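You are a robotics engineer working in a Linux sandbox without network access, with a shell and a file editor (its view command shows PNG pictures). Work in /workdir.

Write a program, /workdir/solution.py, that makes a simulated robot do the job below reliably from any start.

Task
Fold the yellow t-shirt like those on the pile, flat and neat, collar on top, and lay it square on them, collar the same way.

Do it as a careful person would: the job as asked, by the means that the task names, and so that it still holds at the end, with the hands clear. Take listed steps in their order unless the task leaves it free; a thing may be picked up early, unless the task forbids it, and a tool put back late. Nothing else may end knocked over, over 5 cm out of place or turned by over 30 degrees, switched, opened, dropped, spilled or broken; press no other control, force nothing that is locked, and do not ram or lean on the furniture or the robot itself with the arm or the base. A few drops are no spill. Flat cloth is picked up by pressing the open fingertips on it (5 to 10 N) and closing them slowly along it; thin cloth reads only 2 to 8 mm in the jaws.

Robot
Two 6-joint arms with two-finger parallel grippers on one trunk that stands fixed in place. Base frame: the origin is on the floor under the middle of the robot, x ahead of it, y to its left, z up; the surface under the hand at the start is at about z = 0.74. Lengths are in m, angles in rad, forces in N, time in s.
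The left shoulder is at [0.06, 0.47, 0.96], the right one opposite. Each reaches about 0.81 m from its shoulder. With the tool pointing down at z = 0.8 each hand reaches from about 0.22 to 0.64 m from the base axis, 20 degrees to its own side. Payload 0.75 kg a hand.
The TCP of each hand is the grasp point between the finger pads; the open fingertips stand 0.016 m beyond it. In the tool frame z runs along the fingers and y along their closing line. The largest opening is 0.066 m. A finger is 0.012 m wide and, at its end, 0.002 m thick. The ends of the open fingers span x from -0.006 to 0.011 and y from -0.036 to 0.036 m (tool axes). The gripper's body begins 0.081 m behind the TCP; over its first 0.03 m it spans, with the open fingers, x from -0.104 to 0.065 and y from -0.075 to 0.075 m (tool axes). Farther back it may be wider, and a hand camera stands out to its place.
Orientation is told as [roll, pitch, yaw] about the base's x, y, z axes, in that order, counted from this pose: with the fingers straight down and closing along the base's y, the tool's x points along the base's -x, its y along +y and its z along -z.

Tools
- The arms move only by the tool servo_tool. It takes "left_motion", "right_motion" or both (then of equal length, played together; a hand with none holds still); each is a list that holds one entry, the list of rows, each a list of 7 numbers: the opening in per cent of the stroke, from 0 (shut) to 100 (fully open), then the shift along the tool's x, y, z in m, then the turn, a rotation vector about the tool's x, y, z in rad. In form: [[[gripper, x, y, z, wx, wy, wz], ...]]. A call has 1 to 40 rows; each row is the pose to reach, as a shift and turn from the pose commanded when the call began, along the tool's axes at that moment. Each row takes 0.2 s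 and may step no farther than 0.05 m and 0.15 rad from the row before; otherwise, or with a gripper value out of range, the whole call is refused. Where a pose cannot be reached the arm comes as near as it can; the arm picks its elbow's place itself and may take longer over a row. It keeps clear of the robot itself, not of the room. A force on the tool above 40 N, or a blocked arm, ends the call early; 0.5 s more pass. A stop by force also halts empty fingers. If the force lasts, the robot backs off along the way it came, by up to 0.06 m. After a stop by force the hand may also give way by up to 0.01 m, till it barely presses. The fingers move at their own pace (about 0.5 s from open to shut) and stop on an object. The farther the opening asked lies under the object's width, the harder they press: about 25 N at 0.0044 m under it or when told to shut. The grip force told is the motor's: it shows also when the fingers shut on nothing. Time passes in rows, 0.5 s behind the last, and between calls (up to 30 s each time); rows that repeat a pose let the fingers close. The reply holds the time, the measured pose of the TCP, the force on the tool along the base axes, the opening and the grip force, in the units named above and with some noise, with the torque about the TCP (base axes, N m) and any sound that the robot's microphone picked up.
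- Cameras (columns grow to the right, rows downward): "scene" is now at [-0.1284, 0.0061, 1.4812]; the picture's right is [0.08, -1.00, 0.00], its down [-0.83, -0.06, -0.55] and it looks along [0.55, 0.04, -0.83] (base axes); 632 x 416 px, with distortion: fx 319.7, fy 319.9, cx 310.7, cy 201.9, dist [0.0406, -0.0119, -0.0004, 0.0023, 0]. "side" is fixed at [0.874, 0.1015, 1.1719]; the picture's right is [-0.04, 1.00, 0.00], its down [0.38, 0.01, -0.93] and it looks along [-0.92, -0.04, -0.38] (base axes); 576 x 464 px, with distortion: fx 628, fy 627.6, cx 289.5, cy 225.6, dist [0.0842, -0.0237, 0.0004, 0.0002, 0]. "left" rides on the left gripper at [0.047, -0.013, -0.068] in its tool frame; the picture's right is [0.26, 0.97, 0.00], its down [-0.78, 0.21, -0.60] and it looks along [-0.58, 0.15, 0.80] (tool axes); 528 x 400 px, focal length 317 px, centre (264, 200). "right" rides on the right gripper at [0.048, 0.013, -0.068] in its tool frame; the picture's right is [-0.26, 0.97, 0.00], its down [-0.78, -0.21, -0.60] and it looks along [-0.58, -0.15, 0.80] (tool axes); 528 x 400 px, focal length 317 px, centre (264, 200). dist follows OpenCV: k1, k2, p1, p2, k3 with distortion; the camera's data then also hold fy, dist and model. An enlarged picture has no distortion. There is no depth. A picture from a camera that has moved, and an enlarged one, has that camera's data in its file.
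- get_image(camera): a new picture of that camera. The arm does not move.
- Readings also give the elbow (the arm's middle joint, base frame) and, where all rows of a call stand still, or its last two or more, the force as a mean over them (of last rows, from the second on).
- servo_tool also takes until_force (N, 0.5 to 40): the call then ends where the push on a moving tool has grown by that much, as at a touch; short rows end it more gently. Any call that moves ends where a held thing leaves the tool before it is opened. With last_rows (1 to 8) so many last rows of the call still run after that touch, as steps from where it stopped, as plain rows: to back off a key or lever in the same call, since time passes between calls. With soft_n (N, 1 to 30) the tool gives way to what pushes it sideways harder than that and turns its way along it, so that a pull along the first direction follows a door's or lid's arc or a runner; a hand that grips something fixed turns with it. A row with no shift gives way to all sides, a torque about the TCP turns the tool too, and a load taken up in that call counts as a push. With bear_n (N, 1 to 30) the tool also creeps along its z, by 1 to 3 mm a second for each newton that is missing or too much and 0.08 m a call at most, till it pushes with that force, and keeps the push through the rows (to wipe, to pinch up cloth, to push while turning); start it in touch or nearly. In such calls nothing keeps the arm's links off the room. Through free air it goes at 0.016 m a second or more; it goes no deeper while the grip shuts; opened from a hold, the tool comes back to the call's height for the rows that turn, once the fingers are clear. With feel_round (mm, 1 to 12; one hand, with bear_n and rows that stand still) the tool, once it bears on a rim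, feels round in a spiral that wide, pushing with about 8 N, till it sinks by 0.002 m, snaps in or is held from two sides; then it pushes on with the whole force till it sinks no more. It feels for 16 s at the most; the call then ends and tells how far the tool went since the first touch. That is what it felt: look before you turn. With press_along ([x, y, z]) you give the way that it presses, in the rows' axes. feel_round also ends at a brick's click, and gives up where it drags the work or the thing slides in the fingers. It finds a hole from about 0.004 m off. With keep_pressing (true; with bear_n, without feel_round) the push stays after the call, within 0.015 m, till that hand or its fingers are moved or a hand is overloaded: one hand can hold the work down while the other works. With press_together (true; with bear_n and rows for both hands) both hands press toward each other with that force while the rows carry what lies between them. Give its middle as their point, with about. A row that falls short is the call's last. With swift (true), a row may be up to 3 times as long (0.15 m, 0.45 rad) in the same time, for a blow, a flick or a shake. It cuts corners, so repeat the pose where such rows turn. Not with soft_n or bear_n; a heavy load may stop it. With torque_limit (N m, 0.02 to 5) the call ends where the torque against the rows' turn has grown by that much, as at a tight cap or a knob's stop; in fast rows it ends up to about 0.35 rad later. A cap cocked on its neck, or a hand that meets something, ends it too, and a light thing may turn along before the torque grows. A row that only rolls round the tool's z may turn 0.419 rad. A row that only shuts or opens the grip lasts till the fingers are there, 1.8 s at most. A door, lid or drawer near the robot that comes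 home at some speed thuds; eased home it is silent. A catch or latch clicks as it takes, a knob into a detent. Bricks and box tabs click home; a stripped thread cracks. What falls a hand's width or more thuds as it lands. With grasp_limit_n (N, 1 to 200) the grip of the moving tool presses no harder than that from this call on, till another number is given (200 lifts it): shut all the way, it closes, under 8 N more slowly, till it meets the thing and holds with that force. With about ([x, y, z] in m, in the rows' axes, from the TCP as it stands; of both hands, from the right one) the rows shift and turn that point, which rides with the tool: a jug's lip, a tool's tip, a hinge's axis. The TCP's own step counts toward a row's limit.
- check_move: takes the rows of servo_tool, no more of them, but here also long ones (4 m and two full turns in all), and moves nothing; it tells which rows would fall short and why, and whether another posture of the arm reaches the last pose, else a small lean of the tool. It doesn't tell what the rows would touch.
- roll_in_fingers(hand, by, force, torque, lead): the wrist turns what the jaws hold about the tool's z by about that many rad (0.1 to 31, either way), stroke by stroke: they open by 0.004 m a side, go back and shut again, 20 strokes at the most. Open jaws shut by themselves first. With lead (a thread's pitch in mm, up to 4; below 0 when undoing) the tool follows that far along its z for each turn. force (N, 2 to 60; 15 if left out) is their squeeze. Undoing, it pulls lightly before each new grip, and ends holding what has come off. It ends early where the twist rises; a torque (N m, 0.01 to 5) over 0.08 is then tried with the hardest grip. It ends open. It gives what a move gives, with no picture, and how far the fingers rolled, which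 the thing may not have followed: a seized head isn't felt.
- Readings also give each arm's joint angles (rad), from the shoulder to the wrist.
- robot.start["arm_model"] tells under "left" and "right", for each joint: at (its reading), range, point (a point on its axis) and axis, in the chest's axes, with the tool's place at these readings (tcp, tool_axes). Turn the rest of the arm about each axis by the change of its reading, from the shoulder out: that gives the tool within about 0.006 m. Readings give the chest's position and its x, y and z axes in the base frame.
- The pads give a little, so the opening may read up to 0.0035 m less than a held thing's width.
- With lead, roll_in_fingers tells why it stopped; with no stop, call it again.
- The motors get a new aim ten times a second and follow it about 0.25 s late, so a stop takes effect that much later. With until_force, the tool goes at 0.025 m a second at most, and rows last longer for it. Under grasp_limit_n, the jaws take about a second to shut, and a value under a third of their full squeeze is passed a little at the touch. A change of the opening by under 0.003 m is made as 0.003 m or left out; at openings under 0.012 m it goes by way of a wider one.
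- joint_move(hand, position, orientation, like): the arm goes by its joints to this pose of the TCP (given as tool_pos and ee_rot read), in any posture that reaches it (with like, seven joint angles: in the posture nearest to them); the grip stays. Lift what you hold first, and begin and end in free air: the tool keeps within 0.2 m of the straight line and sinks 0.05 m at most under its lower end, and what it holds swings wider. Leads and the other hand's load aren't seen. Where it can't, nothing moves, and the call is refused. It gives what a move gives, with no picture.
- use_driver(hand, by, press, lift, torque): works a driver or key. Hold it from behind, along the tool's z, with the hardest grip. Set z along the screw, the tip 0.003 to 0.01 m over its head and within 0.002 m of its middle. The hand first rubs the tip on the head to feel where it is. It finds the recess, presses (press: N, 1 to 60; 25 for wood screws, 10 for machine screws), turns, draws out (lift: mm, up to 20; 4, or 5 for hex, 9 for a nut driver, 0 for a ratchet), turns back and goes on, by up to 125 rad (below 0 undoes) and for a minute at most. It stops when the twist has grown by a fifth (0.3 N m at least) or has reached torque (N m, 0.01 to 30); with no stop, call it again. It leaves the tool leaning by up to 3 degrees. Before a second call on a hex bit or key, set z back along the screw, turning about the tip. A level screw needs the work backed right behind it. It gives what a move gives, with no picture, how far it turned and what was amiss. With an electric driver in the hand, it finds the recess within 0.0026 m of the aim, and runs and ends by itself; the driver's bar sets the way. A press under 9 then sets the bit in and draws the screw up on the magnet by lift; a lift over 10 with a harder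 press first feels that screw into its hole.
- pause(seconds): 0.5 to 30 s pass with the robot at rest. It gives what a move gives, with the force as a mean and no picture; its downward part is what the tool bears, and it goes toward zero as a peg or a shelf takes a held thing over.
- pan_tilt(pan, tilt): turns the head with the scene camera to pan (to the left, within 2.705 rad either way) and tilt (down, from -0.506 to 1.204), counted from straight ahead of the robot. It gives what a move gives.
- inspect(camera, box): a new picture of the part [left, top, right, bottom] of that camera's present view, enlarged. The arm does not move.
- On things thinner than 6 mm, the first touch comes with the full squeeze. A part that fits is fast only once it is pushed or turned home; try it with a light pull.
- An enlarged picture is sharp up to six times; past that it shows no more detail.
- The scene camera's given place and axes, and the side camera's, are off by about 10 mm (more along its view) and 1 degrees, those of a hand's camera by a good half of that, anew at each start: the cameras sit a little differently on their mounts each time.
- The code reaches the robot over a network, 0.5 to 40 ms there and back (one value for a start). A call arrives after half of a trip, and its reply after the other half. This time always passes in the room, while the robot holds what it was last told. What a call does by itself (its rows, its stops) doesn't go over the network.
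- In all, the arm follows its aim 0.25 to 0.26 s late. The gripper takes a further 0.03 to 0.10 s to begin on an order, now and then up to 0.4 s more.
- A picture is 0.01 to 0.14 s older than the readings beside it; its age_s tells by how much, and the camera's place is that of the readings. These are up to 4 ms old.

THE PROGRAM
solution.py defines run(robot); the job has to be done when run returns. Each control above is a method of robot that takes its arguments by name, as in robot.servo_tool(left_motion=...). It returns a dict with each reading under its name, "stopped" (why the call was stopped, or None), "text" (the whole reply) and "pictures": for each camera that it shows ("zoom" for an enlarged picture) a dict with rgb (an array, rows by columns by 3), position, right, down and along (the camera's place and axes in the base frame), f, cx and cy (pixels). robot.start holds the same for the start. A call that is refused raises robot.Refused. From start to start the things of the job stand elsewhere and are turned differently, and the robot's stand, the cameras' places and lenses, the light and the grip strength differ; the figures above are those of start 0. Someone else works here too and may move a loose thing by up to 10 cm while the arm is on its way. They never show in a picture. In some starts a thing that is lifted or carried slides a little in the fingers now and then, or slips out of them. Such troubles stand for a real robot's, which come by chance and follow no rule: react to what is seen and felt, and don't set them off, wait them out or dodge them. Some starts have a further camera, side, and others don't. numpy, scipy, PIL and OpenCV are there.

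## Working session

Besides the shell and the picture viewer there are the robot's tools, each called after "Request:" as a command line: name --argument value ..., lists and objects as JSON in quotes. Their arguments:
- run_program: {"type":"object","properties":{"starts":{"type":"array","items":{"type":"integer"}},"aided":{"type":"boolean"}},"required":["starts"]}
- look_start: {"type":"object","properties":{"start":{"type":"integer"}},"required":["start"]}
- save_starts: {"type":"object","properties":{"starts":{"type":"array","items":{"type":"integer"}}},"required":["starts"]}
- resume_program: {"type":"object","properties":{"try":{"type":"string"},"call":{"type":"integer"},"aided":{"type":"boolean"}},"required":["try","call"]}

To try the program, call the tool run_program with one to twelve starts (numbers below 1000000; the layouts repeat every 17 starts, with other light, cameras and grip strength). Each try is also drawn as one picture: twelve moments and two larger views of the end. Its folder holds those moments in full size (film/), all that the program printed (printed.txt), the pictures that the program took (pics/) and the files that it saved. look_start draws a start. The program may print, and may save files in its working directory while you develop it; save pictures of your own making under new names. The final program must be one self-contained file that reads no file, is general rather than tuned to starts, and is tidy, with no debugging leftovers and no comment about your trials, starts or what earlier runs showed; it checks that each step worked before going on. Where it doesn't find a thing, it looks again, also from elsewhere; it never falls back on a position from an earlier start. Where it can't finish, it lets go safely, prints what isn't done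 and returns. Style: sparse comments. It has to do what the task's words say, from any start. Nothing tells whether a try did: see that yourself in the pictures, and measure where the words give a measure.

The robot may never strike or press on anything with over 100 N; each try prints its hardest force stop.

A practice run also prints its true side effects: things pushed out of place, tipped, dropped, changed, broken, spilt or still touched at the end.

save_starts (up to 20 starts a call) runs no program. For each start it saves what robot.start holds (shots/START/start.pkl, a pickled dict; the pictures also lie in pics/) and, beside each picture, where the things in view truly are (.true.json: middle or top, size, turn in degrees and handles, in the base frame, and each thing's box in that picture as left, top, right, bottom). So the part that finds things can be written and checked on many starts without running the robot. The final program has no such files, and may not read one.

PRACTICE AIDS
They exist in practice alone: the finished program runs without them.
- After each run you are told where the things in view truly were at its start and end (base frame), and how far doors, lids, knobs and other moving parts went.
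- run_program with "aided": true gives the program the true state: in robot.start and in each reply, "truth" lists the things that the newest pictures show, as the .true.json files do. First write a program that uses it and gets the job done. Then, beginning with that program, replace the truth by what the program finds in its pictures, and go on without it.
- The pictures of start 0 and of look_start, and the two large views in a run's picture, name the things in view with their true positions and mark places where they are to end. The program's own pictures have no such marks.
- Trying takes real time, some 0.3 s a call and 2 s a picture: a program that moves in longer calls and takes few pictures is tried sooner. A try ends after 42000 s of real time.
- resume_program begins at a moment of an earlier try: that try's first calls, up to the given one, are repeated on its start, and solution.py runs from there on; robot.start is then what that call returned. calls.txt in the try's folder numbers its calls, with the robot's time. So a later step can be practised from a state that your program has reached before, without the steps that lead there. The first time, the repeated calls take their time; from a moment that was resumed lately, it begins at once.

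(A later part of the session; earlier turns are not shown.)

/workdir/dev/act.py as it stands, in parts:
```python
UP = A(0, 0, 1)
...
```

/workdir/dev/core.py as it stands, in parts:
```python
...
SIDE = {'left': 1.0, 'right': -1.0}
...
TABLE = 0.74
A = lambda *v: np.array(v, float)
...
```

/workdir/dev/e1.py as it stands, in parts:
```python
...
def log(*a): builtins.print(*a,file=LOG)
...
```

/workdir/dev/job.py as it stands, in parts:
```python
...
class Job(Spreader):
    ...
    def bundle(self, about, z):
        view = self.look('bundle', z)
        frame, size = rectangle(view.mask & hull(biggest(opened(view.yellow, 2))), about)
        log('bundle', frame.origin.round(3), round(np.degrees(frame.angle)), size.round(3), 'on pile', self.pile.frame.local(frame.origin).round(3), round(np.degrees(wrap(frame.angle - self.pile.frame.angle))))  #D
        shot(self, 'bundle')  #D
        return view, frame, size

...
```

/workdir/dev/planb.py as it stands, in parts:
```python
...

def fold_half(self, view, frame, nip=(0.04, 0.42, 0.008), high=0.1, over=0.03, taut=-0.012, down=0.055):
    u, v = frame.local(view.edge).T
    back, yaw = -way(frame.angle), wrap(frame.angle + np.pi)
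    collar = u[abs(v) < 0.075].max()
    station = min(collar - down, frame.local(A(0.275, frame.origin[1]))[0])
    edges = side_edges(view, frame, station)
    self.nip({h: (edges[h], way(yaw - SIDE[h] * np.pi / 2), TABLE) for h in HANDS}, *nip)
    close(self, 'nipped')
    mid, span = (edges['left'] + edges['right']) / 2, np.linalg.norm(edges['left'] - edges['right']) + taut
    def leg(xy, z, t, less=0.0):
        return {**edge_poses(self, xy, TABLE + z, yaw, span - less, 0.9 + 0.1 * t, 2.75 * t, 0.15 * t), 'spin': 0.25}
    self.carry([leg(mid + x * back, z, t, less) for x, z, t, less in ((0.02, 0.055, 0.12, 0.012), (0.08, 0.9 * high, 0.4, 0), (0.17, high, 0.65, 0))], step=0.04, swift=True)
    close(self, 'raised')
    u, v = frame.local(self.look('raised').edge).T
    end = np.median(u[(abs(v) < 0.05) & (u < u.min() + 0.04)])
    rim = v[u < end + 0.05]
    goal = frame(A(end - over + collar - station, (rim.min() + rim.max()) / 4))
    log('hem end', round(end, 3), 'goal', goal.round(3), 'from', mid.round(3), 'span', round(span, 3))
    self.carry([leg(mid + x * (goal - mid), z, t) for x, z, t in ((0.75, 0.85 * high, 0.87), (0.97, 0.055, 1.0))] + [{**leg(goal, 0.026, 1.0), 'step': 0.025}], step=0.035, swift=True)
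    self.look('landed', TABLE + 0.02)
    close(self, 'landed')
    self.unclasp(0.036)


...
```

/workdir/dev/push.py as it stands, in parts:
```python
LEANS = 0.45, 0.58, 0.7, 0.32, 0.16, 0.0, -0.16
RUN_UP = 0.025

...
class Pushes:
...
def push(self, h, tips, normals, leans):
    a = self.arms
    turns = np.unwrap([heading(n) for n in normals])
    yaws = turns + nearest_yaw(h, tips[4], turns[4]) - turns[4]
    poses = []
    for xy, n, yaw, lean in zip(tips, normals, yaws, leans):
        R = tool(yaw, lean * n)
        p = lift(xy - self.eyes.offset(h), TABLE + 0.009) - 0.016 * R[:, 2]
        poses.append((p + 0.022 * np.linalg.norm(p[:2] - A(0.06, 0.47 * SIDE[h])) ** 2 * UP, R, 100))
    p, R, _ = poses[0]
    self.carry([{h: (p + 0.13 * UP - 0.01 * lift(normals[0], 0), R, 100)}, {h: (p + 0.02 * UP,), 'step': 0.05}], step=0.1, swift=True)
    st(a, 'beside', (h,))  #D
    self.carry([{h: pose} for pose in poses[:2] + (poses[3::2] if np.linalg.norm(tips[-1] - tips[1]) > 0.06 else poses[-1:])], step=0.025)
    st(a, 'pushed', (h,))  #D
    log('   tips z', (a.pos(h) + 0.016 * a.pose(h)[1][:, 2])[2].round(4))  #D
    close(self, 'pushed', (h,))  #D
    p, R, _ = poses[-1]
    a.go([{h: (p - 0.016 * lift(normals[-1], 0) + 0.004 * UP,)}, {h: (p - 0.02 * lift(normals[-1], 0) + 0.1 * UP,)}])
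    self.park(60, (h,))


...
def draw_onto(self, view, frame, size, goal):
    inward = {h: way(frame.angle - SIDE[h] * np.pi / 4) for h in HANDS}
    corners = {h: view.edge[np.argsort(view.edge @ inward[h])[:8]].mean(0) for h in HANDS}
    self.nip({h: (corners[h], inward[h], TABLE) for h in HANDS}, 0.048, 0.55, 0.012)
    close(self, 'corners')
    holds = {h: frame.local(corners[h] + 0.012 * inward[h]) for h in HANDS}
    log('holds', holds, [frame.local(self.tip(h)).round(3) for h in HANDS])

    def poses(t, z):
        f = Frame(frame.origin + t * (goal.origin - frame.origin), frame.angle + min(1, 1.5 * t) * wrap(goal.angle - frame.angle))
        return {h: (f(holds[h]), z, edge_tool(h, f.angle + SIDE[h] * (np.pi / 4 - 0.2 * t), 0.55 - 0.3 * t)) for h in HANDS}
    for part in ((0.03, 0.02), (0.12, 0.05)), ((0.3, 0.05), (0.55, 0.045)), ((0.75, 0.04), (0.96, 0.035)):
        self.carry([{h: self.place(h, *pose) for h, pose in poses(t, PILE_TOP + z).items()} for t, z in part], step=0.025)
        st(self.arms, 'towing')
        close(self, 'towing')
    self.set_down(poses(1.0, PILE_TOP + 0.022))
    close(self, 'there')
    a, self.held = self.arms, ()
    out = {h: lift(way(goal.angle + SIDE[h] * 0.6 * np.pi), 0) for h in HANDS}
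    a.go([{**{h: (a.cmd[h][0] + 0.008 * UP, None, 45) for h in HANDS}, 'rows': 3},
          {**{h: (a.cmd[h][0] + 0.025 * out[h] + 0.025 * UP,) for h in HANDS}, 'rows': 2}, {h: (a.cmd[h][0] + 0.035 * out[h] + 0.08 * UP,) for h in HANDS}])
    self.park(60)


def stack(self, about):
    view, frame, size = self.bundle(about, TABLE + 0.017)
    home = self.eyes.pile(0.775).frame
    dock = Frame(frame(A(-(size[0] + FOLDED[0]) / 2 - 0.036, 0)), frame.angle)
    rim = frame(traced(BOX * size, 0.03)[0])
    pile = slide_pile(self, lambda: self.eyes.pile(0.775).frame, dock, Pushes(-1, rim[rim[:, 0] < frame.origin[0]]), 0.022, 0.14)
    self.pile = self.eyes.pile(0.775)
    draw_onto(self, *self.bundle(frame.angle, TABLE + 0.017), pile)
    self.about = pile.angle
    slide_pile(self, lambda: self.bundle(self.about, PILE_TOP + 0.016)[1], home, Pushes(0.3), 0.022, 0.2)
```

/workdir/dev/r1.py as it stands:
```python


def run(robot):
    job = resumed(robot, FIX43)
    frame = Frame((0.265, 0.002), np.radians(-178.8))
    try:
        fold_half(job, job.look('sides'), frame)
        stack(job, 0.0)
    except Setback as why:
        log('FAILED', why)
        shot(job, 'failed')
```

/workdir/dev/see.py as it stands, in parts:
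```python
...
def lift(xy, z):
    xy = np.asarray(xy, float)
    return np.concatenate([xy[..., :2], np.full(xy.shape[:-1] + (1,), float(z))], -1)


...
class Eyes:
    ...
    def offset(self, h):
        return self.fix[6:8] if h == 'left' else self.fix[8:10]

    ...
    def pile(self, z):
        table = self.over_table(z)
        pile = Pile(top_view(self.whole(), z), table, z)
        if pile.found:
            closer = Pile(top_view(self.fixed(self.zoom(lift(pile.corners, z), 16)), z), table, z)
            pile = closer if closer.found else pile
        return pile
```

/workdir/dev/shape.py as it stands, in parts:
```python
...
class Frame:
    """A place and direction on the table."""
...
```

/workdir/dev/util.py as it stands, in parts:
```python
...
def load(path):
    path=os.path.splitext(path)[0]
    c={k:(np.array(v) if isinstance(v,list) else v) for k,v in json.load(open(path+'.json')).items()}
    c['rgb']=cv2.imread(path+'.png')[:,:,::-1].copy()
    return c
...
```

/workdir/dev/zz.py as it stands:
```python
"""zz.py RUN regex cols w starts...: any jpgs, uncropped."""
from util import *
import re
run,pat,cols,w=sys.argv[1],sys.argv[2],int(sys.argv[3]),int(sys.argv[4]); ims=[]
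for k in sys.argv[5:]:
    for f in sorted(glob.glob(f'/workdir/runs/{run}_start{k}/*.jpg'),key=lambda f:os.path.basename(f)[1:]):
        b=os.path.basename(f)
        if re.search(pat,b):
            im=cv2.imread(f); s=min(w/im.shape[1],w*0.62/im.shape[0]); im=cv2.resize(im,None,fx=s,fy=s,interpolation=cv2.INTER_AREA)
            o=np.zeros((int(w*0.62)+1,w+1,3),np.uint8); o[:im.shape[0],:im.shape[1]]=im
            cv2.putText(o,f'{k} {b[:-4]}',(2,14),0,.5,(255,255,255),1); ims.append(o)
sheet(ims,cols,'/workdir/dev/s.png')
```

```bash
cd /workdir/dev; cat ../runs/018_start43/log.txt | cut -c1-230 | sed -n '18,200p' | sed 's/truth \[\[.*top/top/'; python3 zz.py 018 '^z' 3 480 43
```

```text
v08_bundle
pile at [ 0.389 -0.296] 25 goal [0.331 0.003] 1
     top 0.794 [([0.387, -0.295], -66.0), ([0.384, -0.294], -68.0)]
   push right side 90.0 aside 0.018 slip -0.04 to (0.329-0.004j) -1.0 cost 0.015 0.002
beside t=112.0 real=274  
     r [0.4325, -0.4279, 0.7955] err [ 5 -4  9] rerr 0.02 F [1.7, -0.8, 2.0] w 0.0655 0.1
pushed t=116.1 real=287  
     r [0.3167, -0.1201, 0.7712] err [ 8 -8  4] rerr 0.02 F [-2.5, -4.7, 5.9] w 0.0655 0.4
   tips z 0.7567
pile at [ 0.342 -0.021] 0 goal [0.331 0.003] 1
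     top 0.794 []
   push right side 90.0 aside -0.037 slip 0.32 to (0.332+0.009j) 1.0 cost 0.009 0.001
beside t=121.4 real=301  
     r [0.3857, -0.1575, 0.7944] err [ 6 -4  7] rerr 0.02 F [0.6, 1.2, 3.6] w 0.0655 0.1
pushed t=122.9 real=305  
     r [0.3795, -0.1073, 0.7718] err [ 9 -9  3] rerr 0.03 F [-4.4, -6.6, 5.8] w 0.0655 0.1
   tips z 0.7573
pile at [ 0.339 -0.005] 0 goal [0.331 0.003] 1
     top 0.794 []
     top 0.794 []
v11_bundle area 0.0386
bundle [0.59  0.006] 3 [0.217 0.197] on pile [0.251 0.011] 3
     top 0.794 []
v12_bundle
down t=129.5 real=334  
     l [0.5042, 0.0901, 0.7674] err [2 0 6] rerr 0.01 F [-0.7, 0.5, 2.5] w 0.048 0.0
     r [0.5066, -0.0892, 0.7685] err [ 8 -5  7] rerr 0.02 F [1.2, 0.6, 2.6] w 0.0484 0.0
down t=130.2 real=347  
     l [0.5052, 0.089, 0.767] err [ 3 -1 14] rerr 0.02 F [-7.1, 6.5, 15.9] w 0.0484 1.3
     r [0.5068, -0.0892, 0.7668] err [ 8 -5 14] rerr 0.02 F [-10.2, -9.9, 17.5] w 0.0488 1.0
nipped t=133.1 real=428  
     l [0.5157, 0.0799, 0.7717] err [ -1   4 -13] rerr 0.02 F [5.6, -4.1, -3.9] w 0.0082 32.4
     r [0.5144, -0.078, 0.7714] err [  2  -9 -14] rerr 0.03 F [2.6, 1.0, -4.8] w 0.0074 12.8
holds {'left': array([-0.07649981,  0.0802975 ]), 'right': array([-0.08590798, -0.08073419])} [array([-0.064,  0.07 ]), array([-0.074, -0.072])]
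towing t=134.4 real=471  
     l [0.471, 0.0877, 0.8375] err [-3 -1 -8] rerr 0.01 F [6.7, -7.9, -4.0] w 0.0082 32.7
     r [0.474, -0.0882, 0.8371] err [ 2  0 -9] rerr 0.02 F [5.7, 6.3, -4.2] w 0.0074 12.4
towing t=136.0 real=527  
     l [0.3703, 0.0853, 0.8359] err [ 0 -1 -6] rerr 0.01 F [6.1, -7.3, -2.7] w 0.0078 32.8
     r [0.3662, -0.0902, 0.8354] err [ 3 -1 -6] rerr 0.02 F [3.7, 8.2, -3.6] w 0.0074 12.7
towing t=137.7 real=586  
     l [0.2709, 0.0808, 0.8276] err [ 1 -1 -5] rerr 0.01 F [2.5, -6.8, -3.1] w 0.0078 32.1
     r [0.2663, -0.092, 0.827] err [ 5 -1 -5] rerr 0.02 F [3.7, 8.6, -2.3] w 0.0074 12.9
   set down left off [ 3. -0.] z 0.8209
   set down right off [ 4. -0.] z 0.8205
     top 0.823 []
v18_bundle area 0.0404
bundle [0.326 0.001] 1 [0.214 0.197] on pile [-0.013  0.006] 1
     top 0.823 []
v19_bundle
pile at [0.326 0.001] 1 goal [ 0.389 -0.296] 25
     top 0.823 []
   push left side -90.0 aside -0.018 slip 0.03 to (0.363-0.205j) 19.0 cost 0.013 0.011
beside t=144.8 real=678  
     l [0.309, 0.1332, 0.7926] err [4 0 5] rerr 0.02 F [1.5, -0.6, 2.4] w 0.0655 0.0
pushed t=147.7 real=720  
     l [0.3173, -0.1043, 0.7771] err [7 5 5] rerr 0.01 F [-4.3, 12.3, 8.3] w 0.0655 0.0
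   tips z 0.7627
     top 0.825 [([0.349, -0.201], -71.0)]
v21_bundle area 0.0423
bundle [ 0.369 -0.191] 21 [0.214 0.203] on pile [ 0.03  -0.186] 21
     top 0.825 [([0.349, -0.201], -71.0)]
v22_bundle
pile at [ 0.369 -0.191] 21 goal [ 0.389 -0.296] 25
     top 0.825 [([0.349, -0.201], -71.0)]
   push right side -90.0 aside 0.015 slip -0.21 to (0.387-0.297j) 24.0 cost 0.011 0.0
beside t=153.2 real=759  
     r [0.3417, -0.0681, 0.7918] err [ 5 -2  3] rerr 0.02 F [0.6, 1.6, 1.7] w 0.0659 0.1
pushed t=155.6 real=795  
     r [0.3614, -0.201, 0.7627] err [ 3 -4 -4] rerr 0.02 F [3.8, 6.6, -4.3] w 0.0659 0.1
   tips z 0.7484
     top 0.824 [([0.388, -0.31], -70.0), ([0.415, -0.292], -70.0)]
v24_bundle area 0.0427
bundle [ 0.407 -0.3  ] 23 [0.215 0.208] on pile [ 0.068 -0.295] 23
     top 0.824 [([0.388, -0.31], -70.0), ([0.415, -0.292], -70.0)]
v25_bundle
pile at [ 0.407 -0.3  ] 23 goal [ 0.389 -0.296] 25
     top 0.824 [([0.388, -0.31], -70.0), ([0.415, -0.292], -70.0)]
```

View /workdir/dev/s.png

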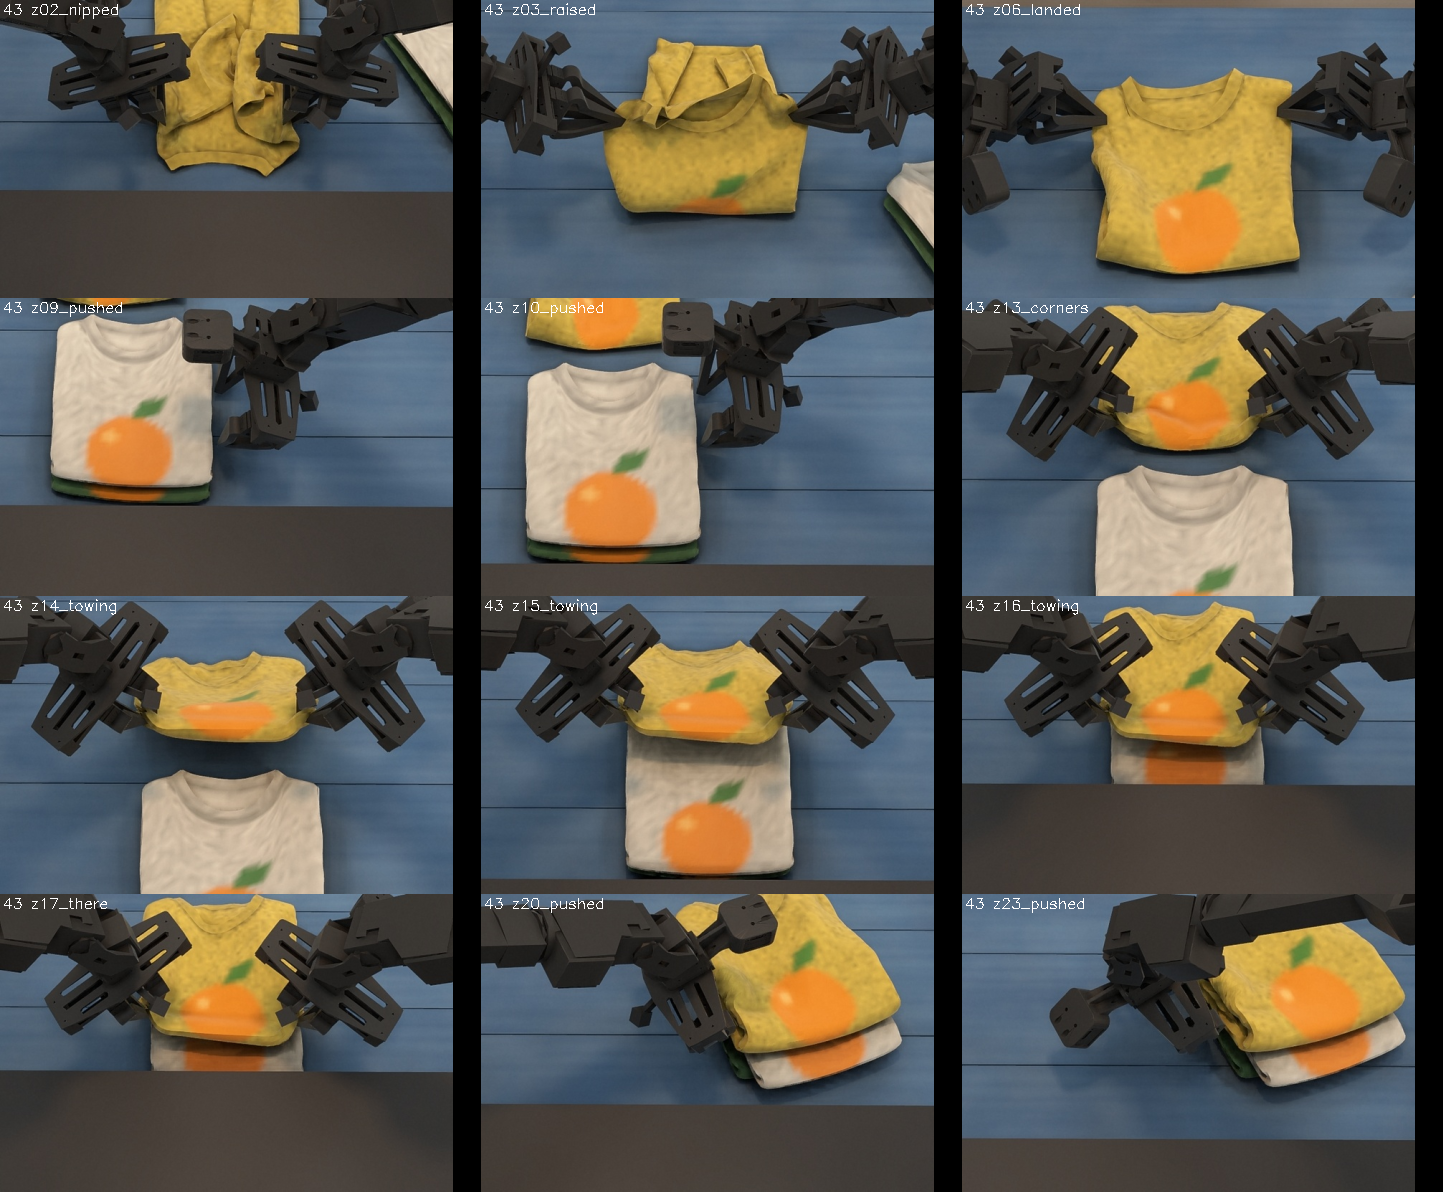

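View /workdir/runs/018_start43/film.png

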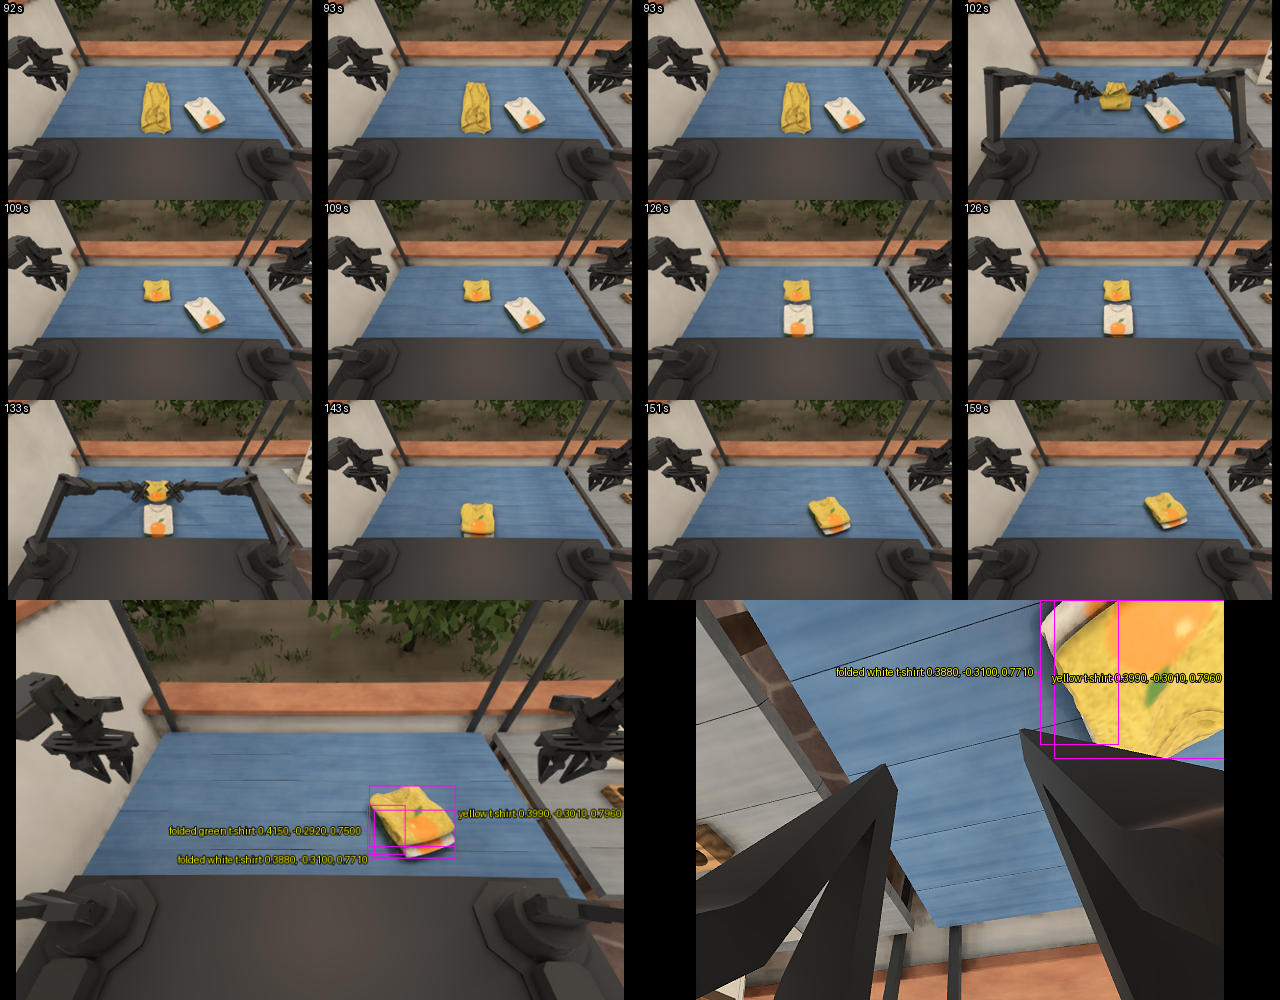

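```bash
cd /workdir/dev; python3 - <<'E'
import json,glob,numpy as np
for f in sorted(glob.glob('/workdir/runs/018_start43/v*bundle.json')):
    j=json.load(open(f)); t=j['truth']; print(f[-16:],t['centre'],t['corners'],t['neck'],t['top_z'])
s=open('push.py').read()
s=s.replace("""        p = lift(xy - self.eyes.offset(h), TABLE + 0.009) - 0.016 * R[:, 2]
        poses.append((p + 0.022 * np.linalg.norm(p[:2] - A(0.06, 0.47 * SIDE[h])) ** 2 * UP, R, 100))
""","""        poses.append((lift(xy + 0.008 * n - self.eyes.offset(h), TABLE + 0.004) - 0.016 * R[:, 2], R, 100))
""")
s=s.replace("RUN_UP = 0.025","RUN_UP = 0.03")
s=s.replace("for part in ((0.03, 0.02), (0.12, 0.05)), ((0.3, 0.05), (0.55, 0.045)), ((0.75, 0.04), (0.96, 0.035)):","for part in ((0.02, 0.02), (0.1, 0.065)), ((0.3, 0.1), (0.5, 0.12)), ((0.72, 0.12),), ((0.87, 0.08), (0.97, 0.04)):")
s=s.replace("self.bundle(frame.angle, TABLE + 0.017), pile)","self.bundle(frame.angle, TABLE + 0.017), Frame(pile(A(0.014, 0)), pile.angle))")
open('push.py','w').write(s)
s=open('planb.py').read()
s=s.replace("high=0.1, over=0.03","high=0.1, over=0.045")
open('planb.py','w').write(s)
E
./mk.sh core.py e1.py see.py shape.py act.py job.py planb.py push.py r1.py; python3 d3.py 9 2>&1 | head -40
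```

```text
/v07_bundle.json [0.583, 0.005, 0.757] [[0.493, -0.091, 0.761], [0.688, -0.089, 0.748], [0.681, 0.099, 0.763], [0.499, 0.095, 0.756]] [0.694, 0.015, 0.742] 0.794
/v11_bundle.json [0.583, 0.005, 0.757] [[0.493, -0.091, 0.761], [0.688, -0.089, 0.748], [0.681, 0.099, 0.763], [0.499, 0.095, 0.756]] [0.694, 0.015, 0.742] 0.794
/v18_bundle.json [0.318, -0.001, 0.796] [[0.229, -0.094, 0.798], [0.42, -0.095, 0.791], [0.411, 0.093, 0.796], [0.234, 0.089, 0.803]] [0.428, 0.001, 0.783] 0.823
/v21_bundle.json [0.36, -0.192, 0.796] [[0.305, -0.308, 0.797], [0.487, -0.249, 0.791], [0.419, -0.073, 0.795], [0.25, -0.134, 0.801]] [0.464, -0.155, 0.783] 0.825
/v24_bundle.json [0.399, -0.301, 0.796] [[0.346, -0.418, 0.797], [0.526, -0.356, 0.79], [0.455, -0.181, 0.795], [0.288, -0.246, 0.801]] [0.502, -0.262, 0.783] 0.824
built
===== 9 [ 0.387 -0.295] 25
          push right side 90.0 aside 0.018 slip -0.04 to (0.325+0.011j) -2.0 cost 0.015 0.002
slow 0.4156124
-- docked 10.5
-- towed 26.5
          push left side -90.0 aside -0.008 slip -0.08 to (0.357-0.227j) 23.0 cost 0.014 0.01
          push right side -90.0 aside -0.008 slip -0.1 to (0.386-0.292j) 26.0 cost 0.01 0.0
-- end 42.3
   off [0.003 0.002] 0
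```

Request:
resume_program --try "014_start43" --call 95 --aided true

```text
start 43: the program ran to its end; ended at 142 s after 73 calls; force stops 1, the hardest at 40 N; side effects: kid pile was pushed out of place; kid tee is still touched; picture: runs/019_start43/film.png
truly, at the start (base frame, m): yellow t-shirt middle [0.437, 0.112, 0.768], its own corners (two of the hem, then the upper outer ends) [[0.377, 0.139, 0.742], [0.393, 0.048, 0.742], [0.42, 0.017, 0.741], [0.404, 0.2, 0.741]], the middle of its top edge [0.533, 0.079, 0.742], 20% lying open; folded white t-shirt middle [0.387, -0.295, 0.771], turned -65.0 degrees; folded green t-shirt middle [0.384, -0.294, 0.75], turned -68.0 degrees
truly, at the end (base frame, m): yellow t-shirt middle [0.332, -0.121, 0.796], its own corners (two of the hem, then the upper outer ends) [[0.414, -0.021, 0.783], [0.41, -0.15, 0.802], [0.33, -0.213, 0.784], [0.338, -0.116, 0.79]], the middle of its top edge [0.448, -0.097, 0.783], 29% lying open; folded green t-shirt middle [0.338, -0.117, 0.75], turned -81.0 degrees; folded white t-shirt middle [0.34, -0.123, 0.771], turned -81.0 degrees
```

```bash
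cd /workdir/dev; cat ../runs/019_start43/log.txt | cut -c1-230 | sed -n '14,200p' | sed 's/truth \[\[.*top/top/'; python3 zz.py 019 '^z|failed' 3 480 43; python3 - <<'E'
import json,glob,numpy as np
for f in sorted(glob.glob('/workdir/runs/019_start43/v*bundle.json')):
    j=json.load(open(f)); t=j['truth']; print(f[-16:],t['centre'],t['corners'],t['neck'],t['top_z'])
E
```

```text
     top 0.79 [([0.387, -0.295], -66.0), ([0.384, -0.294], -68.0)]
v07_bundle area 0.0390
bundle [0.598 0.006] 2 [0.221 0.199] on pile [0.323 0.176] -25
     top 0.79 [([0.387, -0.295], -66.0), ([0.384, -0.294], -68.0)]
v08_bundle
pile at [ 0.389 -0.296] 25 goal [ 0.337 -0.004] 2
     top 0.79 [([0.387, -0.295], -66.0), ([0.384, -0.294], -68.0)]
   push right side 90.0 aside 0.018 slip -0.04 to (0.329-0.004j) -1.0 cost 0.015 0.003
beside t=112.2 real=276  
     r [0.4318, -0.4258, 0.7879] err [ 6 -4  9] rerr 0.02 F [1.7, -0.8, 2.0] w 0.0655 0.1
pushed t=116.5 real=298  
     r [0.314, -0.1114, 0.7605] err [ 5 -7  2] rerr 0.02 F [-3.8, -5.3, 6.2] w 0.0655 0.5
   tips z 0.746
pile at [ 0.34  -0.012] -2 goal [ 0.337 -0.004] 2
     top 0.79 []
     top 0.79 []
v10_bundle area 0.0390
bundle [0.598 0.006] 2 [0.221 0.199] on pile [0.257 0.024] 3
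     top 0.79 []
v11_bundle
down t=123.0 real=339  
     l [0.5048, 0.0892, 0.7673] err [2 0 6] rerr 0.01 F [0.6, -0.8, 2.8] w 0.048 0.5
     r [0.5186, -0.0872, 0.7681] err [ 8 -5  7] rerr 0.02 F [0.9, 0.4, 2.9] w 0.0484 0.2
down t=123.8 real=356  
     l [0.5057, 0.0886, 0.7671] err [ 3 -1 14] rerr 0.02 F [-8.5, 6.3, 15.4] w 0.0484 1.8
     r [0.5189, -0.0871, 0.7666] err [ 9 -5 14] rerr 0.02 F [-7.4, -7.5, 13.3] w 0.0488 1.3
nipped t=126.7 real=440  
     l [0.5154, 0.0799, 0.7705] err [ -2   5 -14] rerr 0.03 F [3.0, -2.0, -4.9] w 0.0086 14.4
     r [0.5271, -0.0749, 0.769] err [  3  -8 -13] rerr 0.03 F [4.5, 3.6, -4.2] w 0.0082 29.6
holds {'left': array([-0.08536715,  0.07951791]), 'right': array([-0.08118426, -0.08032023])} [array([-0.073,  0.069]), array([-0.068, -0.07 ])]
towing t=128.0 real=481  
     l [0.478, 0.088, 0.8524] err [-2 -1 -8] rerr 0.01 F [6.8, -7.5, -3.1] w 0.0086 14.6
     r [0.4902, -0.0854, 0.8505] err [  1   2 -10] rerr 0.02 F [6.6, 8.9, -3.3] w 0.0082 29.2
towing t=129.7 real=537  
     l [0.3872, 0.0821, 0.9098] err [ 0 -2 -7] rerr 0.01 F [5.7, -7.3, -2.8] w 0.0086 13.8
     r [0.392, -0.0889, 0.9094] err [ 2  1 -7] rerr 0.02 F [4.9, 8.6, -2.2] w 0.0082 28.9
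towing t=130.8 real=577  
     l [0.3362, 0.079, 0.9112] err [ 0 -2 -6] rerr 0.01 F [4.0, -7.4, -2.2] w 0.0086 14.1
     r [0.3382, -0.0912, 0.9107] err [ 3  1 -6] rerr 0.02 F [4.8, 8.0, -2.2] w 0.0082 28.7
towing t=132.3 real=623  
     l [0.278, 0.0737, 0.8441] err [ 2 -2  7] rerr 0.01 F [0.0, -3.4, 2.1] w 0.0086 14.6
     r [0.2806, -0.095, 0.8419] err [5 1 4] rerr 0.02 F [0.0, 2.6, 2.4] w 0.0082 29.1
   set down left off [ 1. -2.] z 0.8223
   set down right off [4. 0.] z 0.8208
     top 0.825 []
v18_bundle area 0.0427
bundle [ 0.341 -0.006] -2 [0.217 0.206] on pile [0.001 0.007] -1
     top 0.825 []
v19_bundle
pile at [ 0.341 -0.006] -2 goal [ 0.389 -0.296] 25
     top 0.825 []
   push left side -90.0 aside -0.014 slip -0.07 to (0.353-0.215j) 22.0 cost 0.014 0.01
beside t=139.4 real=712  
     l [0.3362, 0.1255, 0.784] err [4 1 6] rerr 0.01 F [-0.4, 0.3, 3.4] w 0.0659 0.1
STOP t=141.8 real=750 stopped in row 10 (left hand): the force on the tool passed its limit at 40 N (the readings are from after the stop); the commanded pose is now the measured one 
     l [0.3109, -0.0237, 0.7599] err [0 0 0] rerr 0.00 F [3.7, -7.2, 1.5] w 0.0659 0.2
     r [0.2891, -0.4984, 1.0828] err [-1  2  3] rerr 0.01 F [0.0, -0.9, 0.9] w 0.0402 0.0
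FAILED a move was stopped
     top 0.826 [([0.338, -0.117], -81.0), ([0.34, -0.123], -81.0)]
v20_failed
/v07_bundle.json [0.592, 0.005, 0.757] [[0.511, -0.091, 0.755], [0.701, -0.091, 0.746], [0.695, 0.102, 0.755], [0.498, 0.095, 0.758]] [0.709, 0.017, 0.742] 0.79
/v10_bundle.json [0.592, 0.005, 0.757] [[0.511, -0.091, 0.755], [0.701, -0.091, 0.746], [0.695, 0.102, 0.755], [0.498, 0.095, 0.758]] [0.709, 0.017, 0.742] 0.79
/v18_bundle.json [0.331, -0.009, 0.796] [[0.435, -0.111, 0.791], [0.431, 0.089, 0.786], [0.244, 0.083, 0.81], [0.241, -0.097, 0.811]] [0.448, -0.005, 0.783] 0.825
```

View /workdir/dev/s.png

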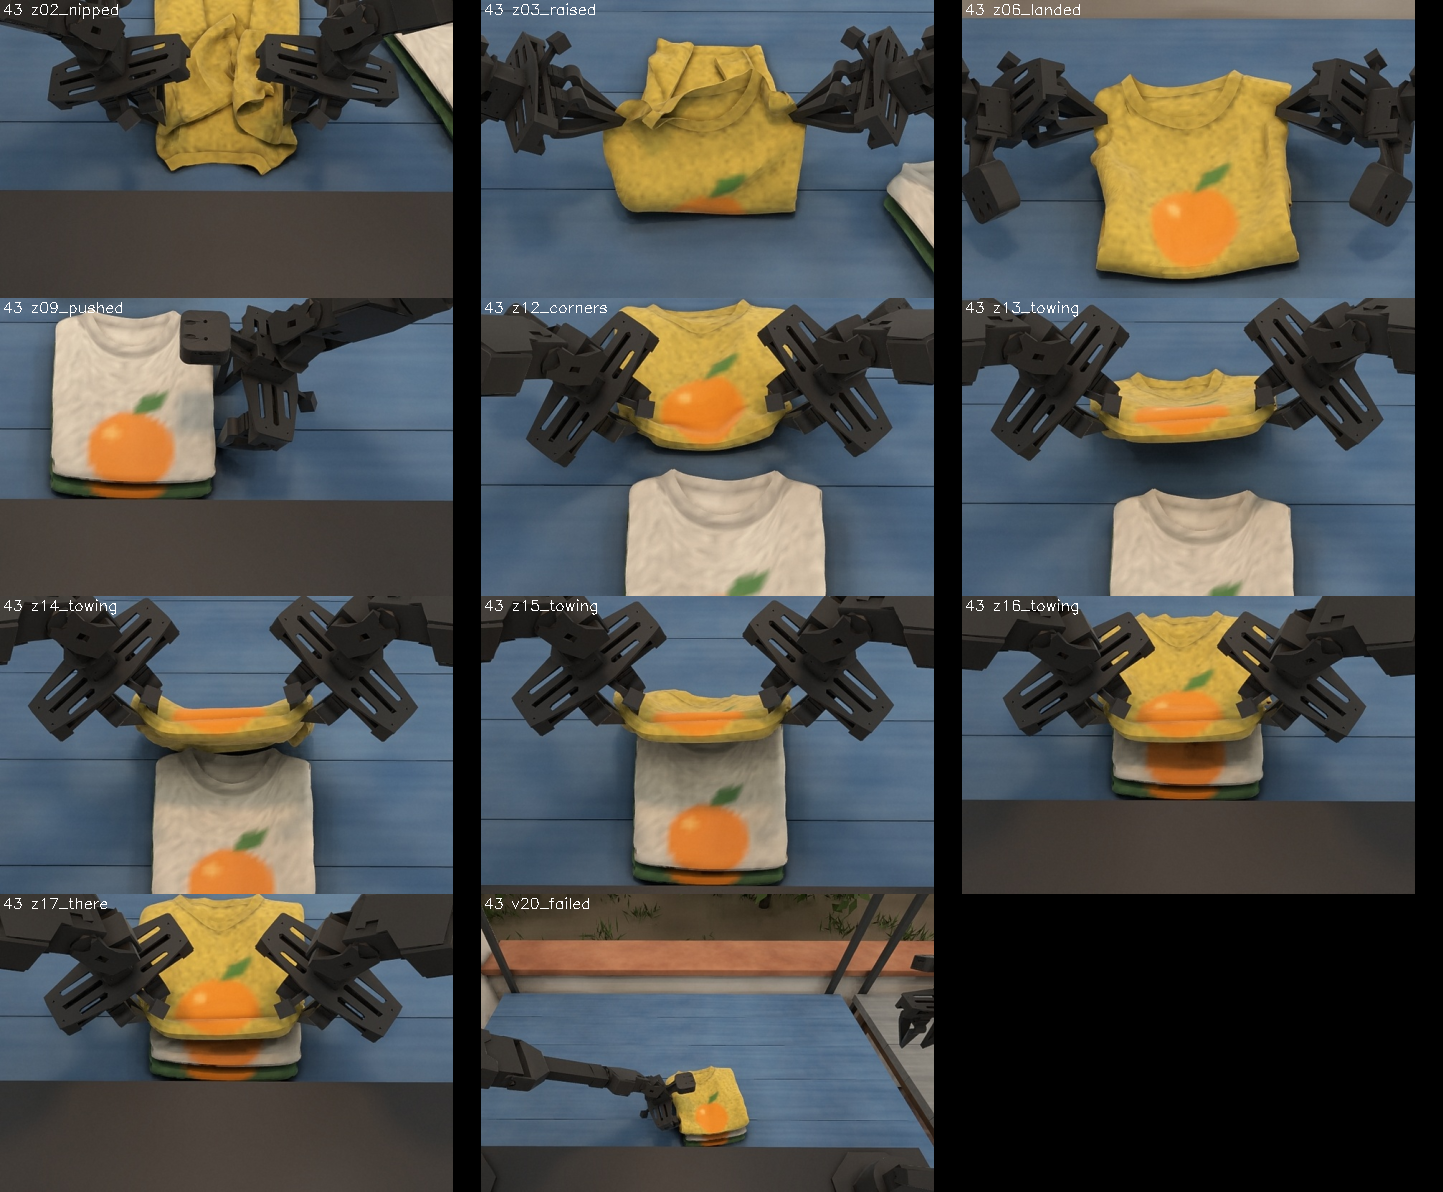

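```bash
cd /workdir/runs; python3 - <<'E'
import re,glob,numpy as np
for d in sorted(glob.glob('014_start*')+glob.glob('013_start*')):
    L=open(d+'/log.txt').read().split('\n'); out={'l':[],'r':[]}
    tag=''
    for l in L:
        if not l.startswith(' '): tag=l.split(' ')[0]
        m=re.match(r'\s+([lr]) \[(.*?)\] err .* F \[(.*?)\] w ([\d.]+)',l)
        if m and tag=='down':
            p=np.array(eval(m[2])); F=eval(m[3]); w=float(m[4])
            r=np.hypot(p[0]-0.06,p[1]-(0.47 if m[1]=='l' else -0.47))
            if F[2]>8 and abs(w-0.03)<0.002 and r<0.575: out[m[1]].append(round((p[2]-0.756)*1000,1))
    print(d,out)
E
```

```text
013_start18 {'l': [], 'r': [np.float64(0.4), np.float64(2.7)]}
013_start19 {'l': [np.float64(2.4), np.float64(3.0)], 'r': [np.float64(3.6)]}
013_start22 {'l': [np.float64(1.1), np.float64(2.4)], 'r': [np.float64(-1.8), np.float64(-1.6)]}
013_start23 {'l': [np.float64(5.0)], 'r': [np.float64(4.4)]}
013_start24 {'l': [], 'r': [np.float64(3.6)]}
013_start25 {'l': [np.float64(2.5)], 'r': [np.float64(4.8)]}
013_start26 {'l': [np.float64(2.6), np.float64(4.3)], 'r': [np.float64(4.6)]}
013_start28 {'l': [np.float64(5.6)], 'r': [np.float64(0.4), np.float64(2.0)]}
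013_start29 {'l': [np.float64(3.6)], 'r': [np.float64(3.2)]}
013_start30 {'l': [np.float64(0.8), np.float64(0.6), np.float64(2.9)], 'r': [np.float64(0.9)]}
013_start31 {'l': [np.float64(1.9), np.float64(1.9), np.float64(3.9)], 'r': [np.float64(1.1)]}
013_start32 {'l': [np.float64(1.5), np.float64(3.1)], 'r': [np.float64(3.2)]}
014_start35 {'l': [], 'r': [np.float64(-0.2), np.float64(2.3)]}
014_start36 {'l': [np.float64(3.4)], 'r': [np.float64(4.5)]}
014_start39 {'l': [np.float64(3.4)], 'r': [np.float64(-1.4), np.float64(-0.8)]}
014_start40 {'l': [np.float64(3.3), np.float64(7.1)], 'r': [np.float64(3.2)]}
014_start41 {'l': [np.float64(2.1)], 'r': [np.float64(3.3)]}
014_start42 {'l': [np.float64(2.3)], 'r': [np.float64(3.2), np.float64(4.4)]}
014_start43 {'l': [np.float64(2.1), np.float64(2.3)], 'r': [np.float64(4.4)]}
014_start45 {'l': [np.float64(4.1), np.float64(5.4)], 'r': [np.float64(0.1), np.float64(1.3)]}
014_start46 {'l': [np.float64(1.3), np.float64(2.1)], 'r': [np.float64(3.0), np.float64(5.1)]}
014_start47 {'l': [np.float64(1.1)], 'r': [np.float64(1.7)]}
014_start48 {'l': [np.float64(1.9), np.float64(3.2)], 'r': [np.float64(10.8)]}
014_start49 {'l': [np.float64(1.5), np.float64(3.2)], 'r': [np.float64(3.8)]}
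```

```bash
cd /workdir/dev; cat big.py; for k in 35 36 39 40 41 42 43 45 46 47 48 49; do echo == $k; grep -E "refit|profile|flap from" ../runs/014_start$k/log.txt | cut -c1-100; done; python3 big.py 014 'sides_raw' 9 190
```

```text
"""big.py RUN regex cols w starts...: crops around the cloth."""
from util import *
import re
exec(open('/workdir/dev/see.py').read())
def tile(f,w,span=0.54):
    if f.endswith('.jpg'):
        im=cv2.imread(f); m=opened(colours(im[:,:,::-1].astype(np.float32))[1],2); m=biggest(m); q=np.argwhere(m)
        c=(q.min(0)+q.max(0))//2 if len(q) else (200,300); r=int(max(75,np.ptp(q,axis=0).max()*0.7)) if len(q) else 200
        im=cv2.getRectSubPix(im,(2*r,2*r),(float(c[1]),float(c[0])))
    else:
        im=cv2.imread(f); J=json.load(open(f[:-8]+'.json')); T=J['truth']
        m=biggest(opened(colours(im[:,:,::-1].astype(np.float32))[1],2)); q=np.argwhere(m); c=(q.min(0)+q.max(0))//2; r=int(max(80,np.ptp(q,axis=0).max()*0.56))
        for gx in np.arange(0.2,0.9,0.05):
            for gy in np.arange(-0.7,0.7,0.05): im[tuple(np.round(to_px((gx,gy))).astype(int)[::-1])]=255
        if T:
            for p,k in zip(T['own_corners']+[T['neck']],[(255,0,0),(255,0,0),(0,0,255),(0,0,255),(255,0,255)]): cv2.circle(im,tuple(np.round(to_px(p[:2])).astype(int)),1,k,-1)
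        for p in J['marks']: cv2.drawMarker(im,tuple(to_px(p[:2]).astype(int)),(255,255,255),1,6,1)
        im=cv2.getRectSubPix(im,(2*r,2*r),(float(c[1]),float(c[0])))
    o=cv2.resize(im,(w,w),interpolation=cv2.INTER_CUBIC)
    cv2.putText(o,re.search(r'(\d+)_start(\d+)',f).expand(r'\1/\2 ')+os.path.basename(f).replace('_raw','')[1:-4],(2,14),0,.5,(255,255,255),1)
    return o
if __name__=='__main__':
    run,pat,cols,w=sys.argv[1],sys.argv[2],int(sys.argv[3]),int(sys.argv[4]); ims=[]
    for k in sys.argv[5:] or sorted({int(d.split('start')[1]) for d in glob.glob(f'/workdir/runs/{run}_start*')}):
        fs=sorted(glob.glob(f'/workdir/runs/{run}_start{k}/v*_raw.png')+glob.glob(f'/workdir/runs/{run}_start{k}/[vw]*.jpg'),key=lambda f:os.path.basename(f)[1:])
        ims+=[tile(f,w) for f in fs if re.search(pat,os.path.basename(f))]
    sheet(ims,cols,'/workdir/dev/s.png')
== 35
refit [0.269 0.017] 177.4
   profile left [169, 181, 196, 173, 139, 118, 98, 88]
   profile right [143, 186, 190, 178, 130, 116, 101, 87]
   flap from -0.12 0.175 at [-0.102 -0.048] edge 0.115
   profile left [93, 91, 85, 82, 80, 79, 78, 79]
   profile right [143, 187, 190, 178, 130, 116, 101, 85]
   flap from -0.126 0.174 at [-0.105  0.045] edge 0.105
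   profile left [93, 91, 87, 82, 80, 80, 78, 79]
   profile right [95, 95, 90, 94, 94, 91, 89, 79]
== 36
refit [0.27 0.02] 177.3
   profile left [154, 189, 189, 189, 140, 124, 106, 82]
   profile right [163, 189, 189, 160, 120, 108, 95, 83]
   flap from -0.147 0.175 at [-0.128 -0.046] edge 0.113
   profile left [89, 86, 79, 74, 76, 102, 136, 141]
   profile right [163, 189, 189, 160, 120, 108, 95, 83]
   flap from -0.134 0.16 at [-0.114  0.061] edge 0.118
   profile left [91, 89, 85, 81, 79, 104, 136, 141]
   profile right [95, 93, 89, 88, 88, 86, 81, 81]
== 39
refit [0.263 0.017] 178.0
   profile left [165, 186, 183, 178, 136, 120, 97, 77]
   profile right [153, 193, 193, 181, 129, 112, 98, 84]
   flap from -0.127 0.166 at [-0.116 -0.059] edge 0.111
   profile left [88, 86, 83, 82, 83, 107, 129, 134]
   profile right [153, 193, 193, 181, 129, 112, 96, 84]
   flap from -0.121 0.172 at [-0.109  0.051] edge 0.104
   profile left [88, 86, 83, 82, 83, 107, 129, 134]
   profile right [90, 91, 92, 92, 96, 98, 105, 106]
== 40
refit [ 0.262 -0.001] -178.7
   profile left [149, 192, 199, 185, 142, 124, 115, 104]
   profile right [158, 187, 187, 164, 122, 115, 96, 81]
   flap from -0.13 0.183 at [-0.105 -0.044] edge 0.116
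   profile left [93, 93, 88, 82, 80, 78, 75, 73]
   profile right [158, 187, 185, 164, 123, 113, 96, 81]
   flap from -0.127 0.159 at [-0.097  0.07 ] edge 0.137
   profile left [93, 93, 88, 83, 82, 78, 75, 73]
   profile right [102, 102, 101, 95, 94, 89, 86, 81]
== 41
refit [0.27  0.015] 178.3
   profile left [134, 182, 201, 197, 135, 116, 94, 71]
   profile right [161, 189, 201, 158, 126, 125, 117, 110]
   flap from -0.14 0.187 at [-0.127 -0.028] edge 0.104
   profile left [86, 87, 86, 80, 81, 82, 82, 76]
   profile right [159, 189, 201, 158, 126, 125, 117, 110]
   flap from -0.135 0.158 at [-0.119  0.059] edge 0.117
   profile left [92, 95, 94, 90, 89, 85, 84, 77]
   profile right [90, 89, 86, 87, 89, 89, 90, 92]
== 42
refit [0.267 0.011] 177.6
   profile left [168, 182, 181, 179, 131, 117, 103, 89]
   profile right [155, 189, 203, 189, 137, 120, 100, 86]
   flap from -0.146 0.164 at [-0.12  -0.056] edge 0.121
   profile left [95, 91, 85, 83, 85, 86, 84, 87]
   profile right [157, 189, 203, 189, 137, 120, 100, 88]
   flap from -0.141 0.189 at [-0.115  0.031] edge 0.11
   profile left [99, 98, 93, 92, 92, 92, 87, 89]
   profile right [85, 83, 78, 76, 74, 80, 85, 84]
== 43
refit [0.265 0.002] -178.8
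   profile left [152, 211, 232, 214, 177, 118, 95, 76]
   profile right [159, 186, 184, 175, 122, 103, 84, 71]
   flap from -0.127 0.219 at [-0.113 -0.009] edge 0.114
   profile left [88, 90, 89, 87, 89, 88, 85, 77]
   profile right [157, 184, 185, 177, 122, 103, 84, 71]
   flap from -0.119 0.169 at [-0.103  0.055] edge 0.111
   profile left [96, 98, 95, 92, 93, 90, 85, 78]
   profile right [84, 83, 83, 88, 91, 91, 84, 75]
== 45
refit [0.267 0.005] 179.1
   profile left [164, 186, 182, 165, 130, 107, 96, 92]
   profile right [149, 185, 185, 168, 131, 110, 88, 75]
   flap from -0.141 0.157 at [-0.124 -0.068] edge 0.128
   profile left [91, 90, 84, 86, 89, 91, 92, 90]
   profile right [155, 187, 187, 170, 131, 110, 88, 75]
   flap from -0.139 0.159 at [-0.118  0.059] edge 0.108
   profile left [90, 90, 84, 86, 89, 91, 92, 90]
   profile right [90, 87, 81, 77, 79, 80, 82, 77]
== 46
refit [0.257 0.02 ] 177.8
   profile left [164, 181, 184, 184, 148, 128, 108, 88]
   profile right [157, 195, 199, 171, 127, 121, 111, 101]
   flap from -0.143 0.172 at [-0.111 -0.056] edge 0.122
   profile left [91, 86, 78, 75, 74, 86, 118, 122]
   profile right [163, 196, 199, 169, 125, 117, 107, 94]
   flap from -0.131 0.186 at [-0.102  0.039] edge 0.112
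   profile left [100, 98, 90, 86, 82, 88, 118, 122]
   profile right [87, 85, 83, 81, 79, 77, 80, 80]
== 47
refit [ 0.266 -0.004] 179.9
   profile left [169, 213, 229, 203, 151, 129, 112, 94]
   profile right [156, 184, 180, 182, 132, 122, 107, 89]
   flap from -0.128 0.213 at [-0.11  -0.006] edge 0.108
   profile left [81, 85, 85, 87, 89, 92, 92, 92]
   profile right [158, 184, 180, 182, 132, 124, 107, 89]
   flap from -0.134 0.165 at [-0.114  0.05 ] edge 0.116
   profile left [85, 89, 91, 93, 93, 94, 94, 90]
   profile right [90, 88, 84, 80, 82, 85, 87, 85]
== 48
refit [0.274 0.039] 176.9
   profile left [137, 184, 218, 207, 132, 115, 91, 74]
   profile right [156, 186, 183, 168, 122, 103, 90, 83]
   flap from -0.131 0.204 at [-0.12 -0.02] edge 0.11
   profile left [85, 90, 89, 91, 88, 85, 82, 80]
   profile right [156, 186, 183, 168, 122, 105, 90, 83]
   flap from -0.127 0.168 at [-0.116  0.052] edge 0.105
   profile left [79, 86, 89, 91, 90, 87, 84, 80]
   profile right [90, 86, 84, 86, 89, 93, 92, 87]
== 49
refit [0.257 0.01 ] 179.1
   profile left [143, 186, 196, 197, 177, 114, 93, 72]
   profile right [158, 176, 179, 163, 106, 101, 96, 89]
   flap from -0.136 0.182 at [-0.121 -0.05 ] edge 0.124
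   profile left [89, 97, 92, 85, 83, 81, 77, 74]
   profile right [158, 176, 181, 161, 106, 101, 96, 89]
   flap from -0.126 0.164 at [-0.111  0.064] edge 0.117
   profile left [91, 97, 92, 87, 83, 81, 79, 74]
   profile right [97, 94, 91, 91, 90, 87, 87, 87]
```

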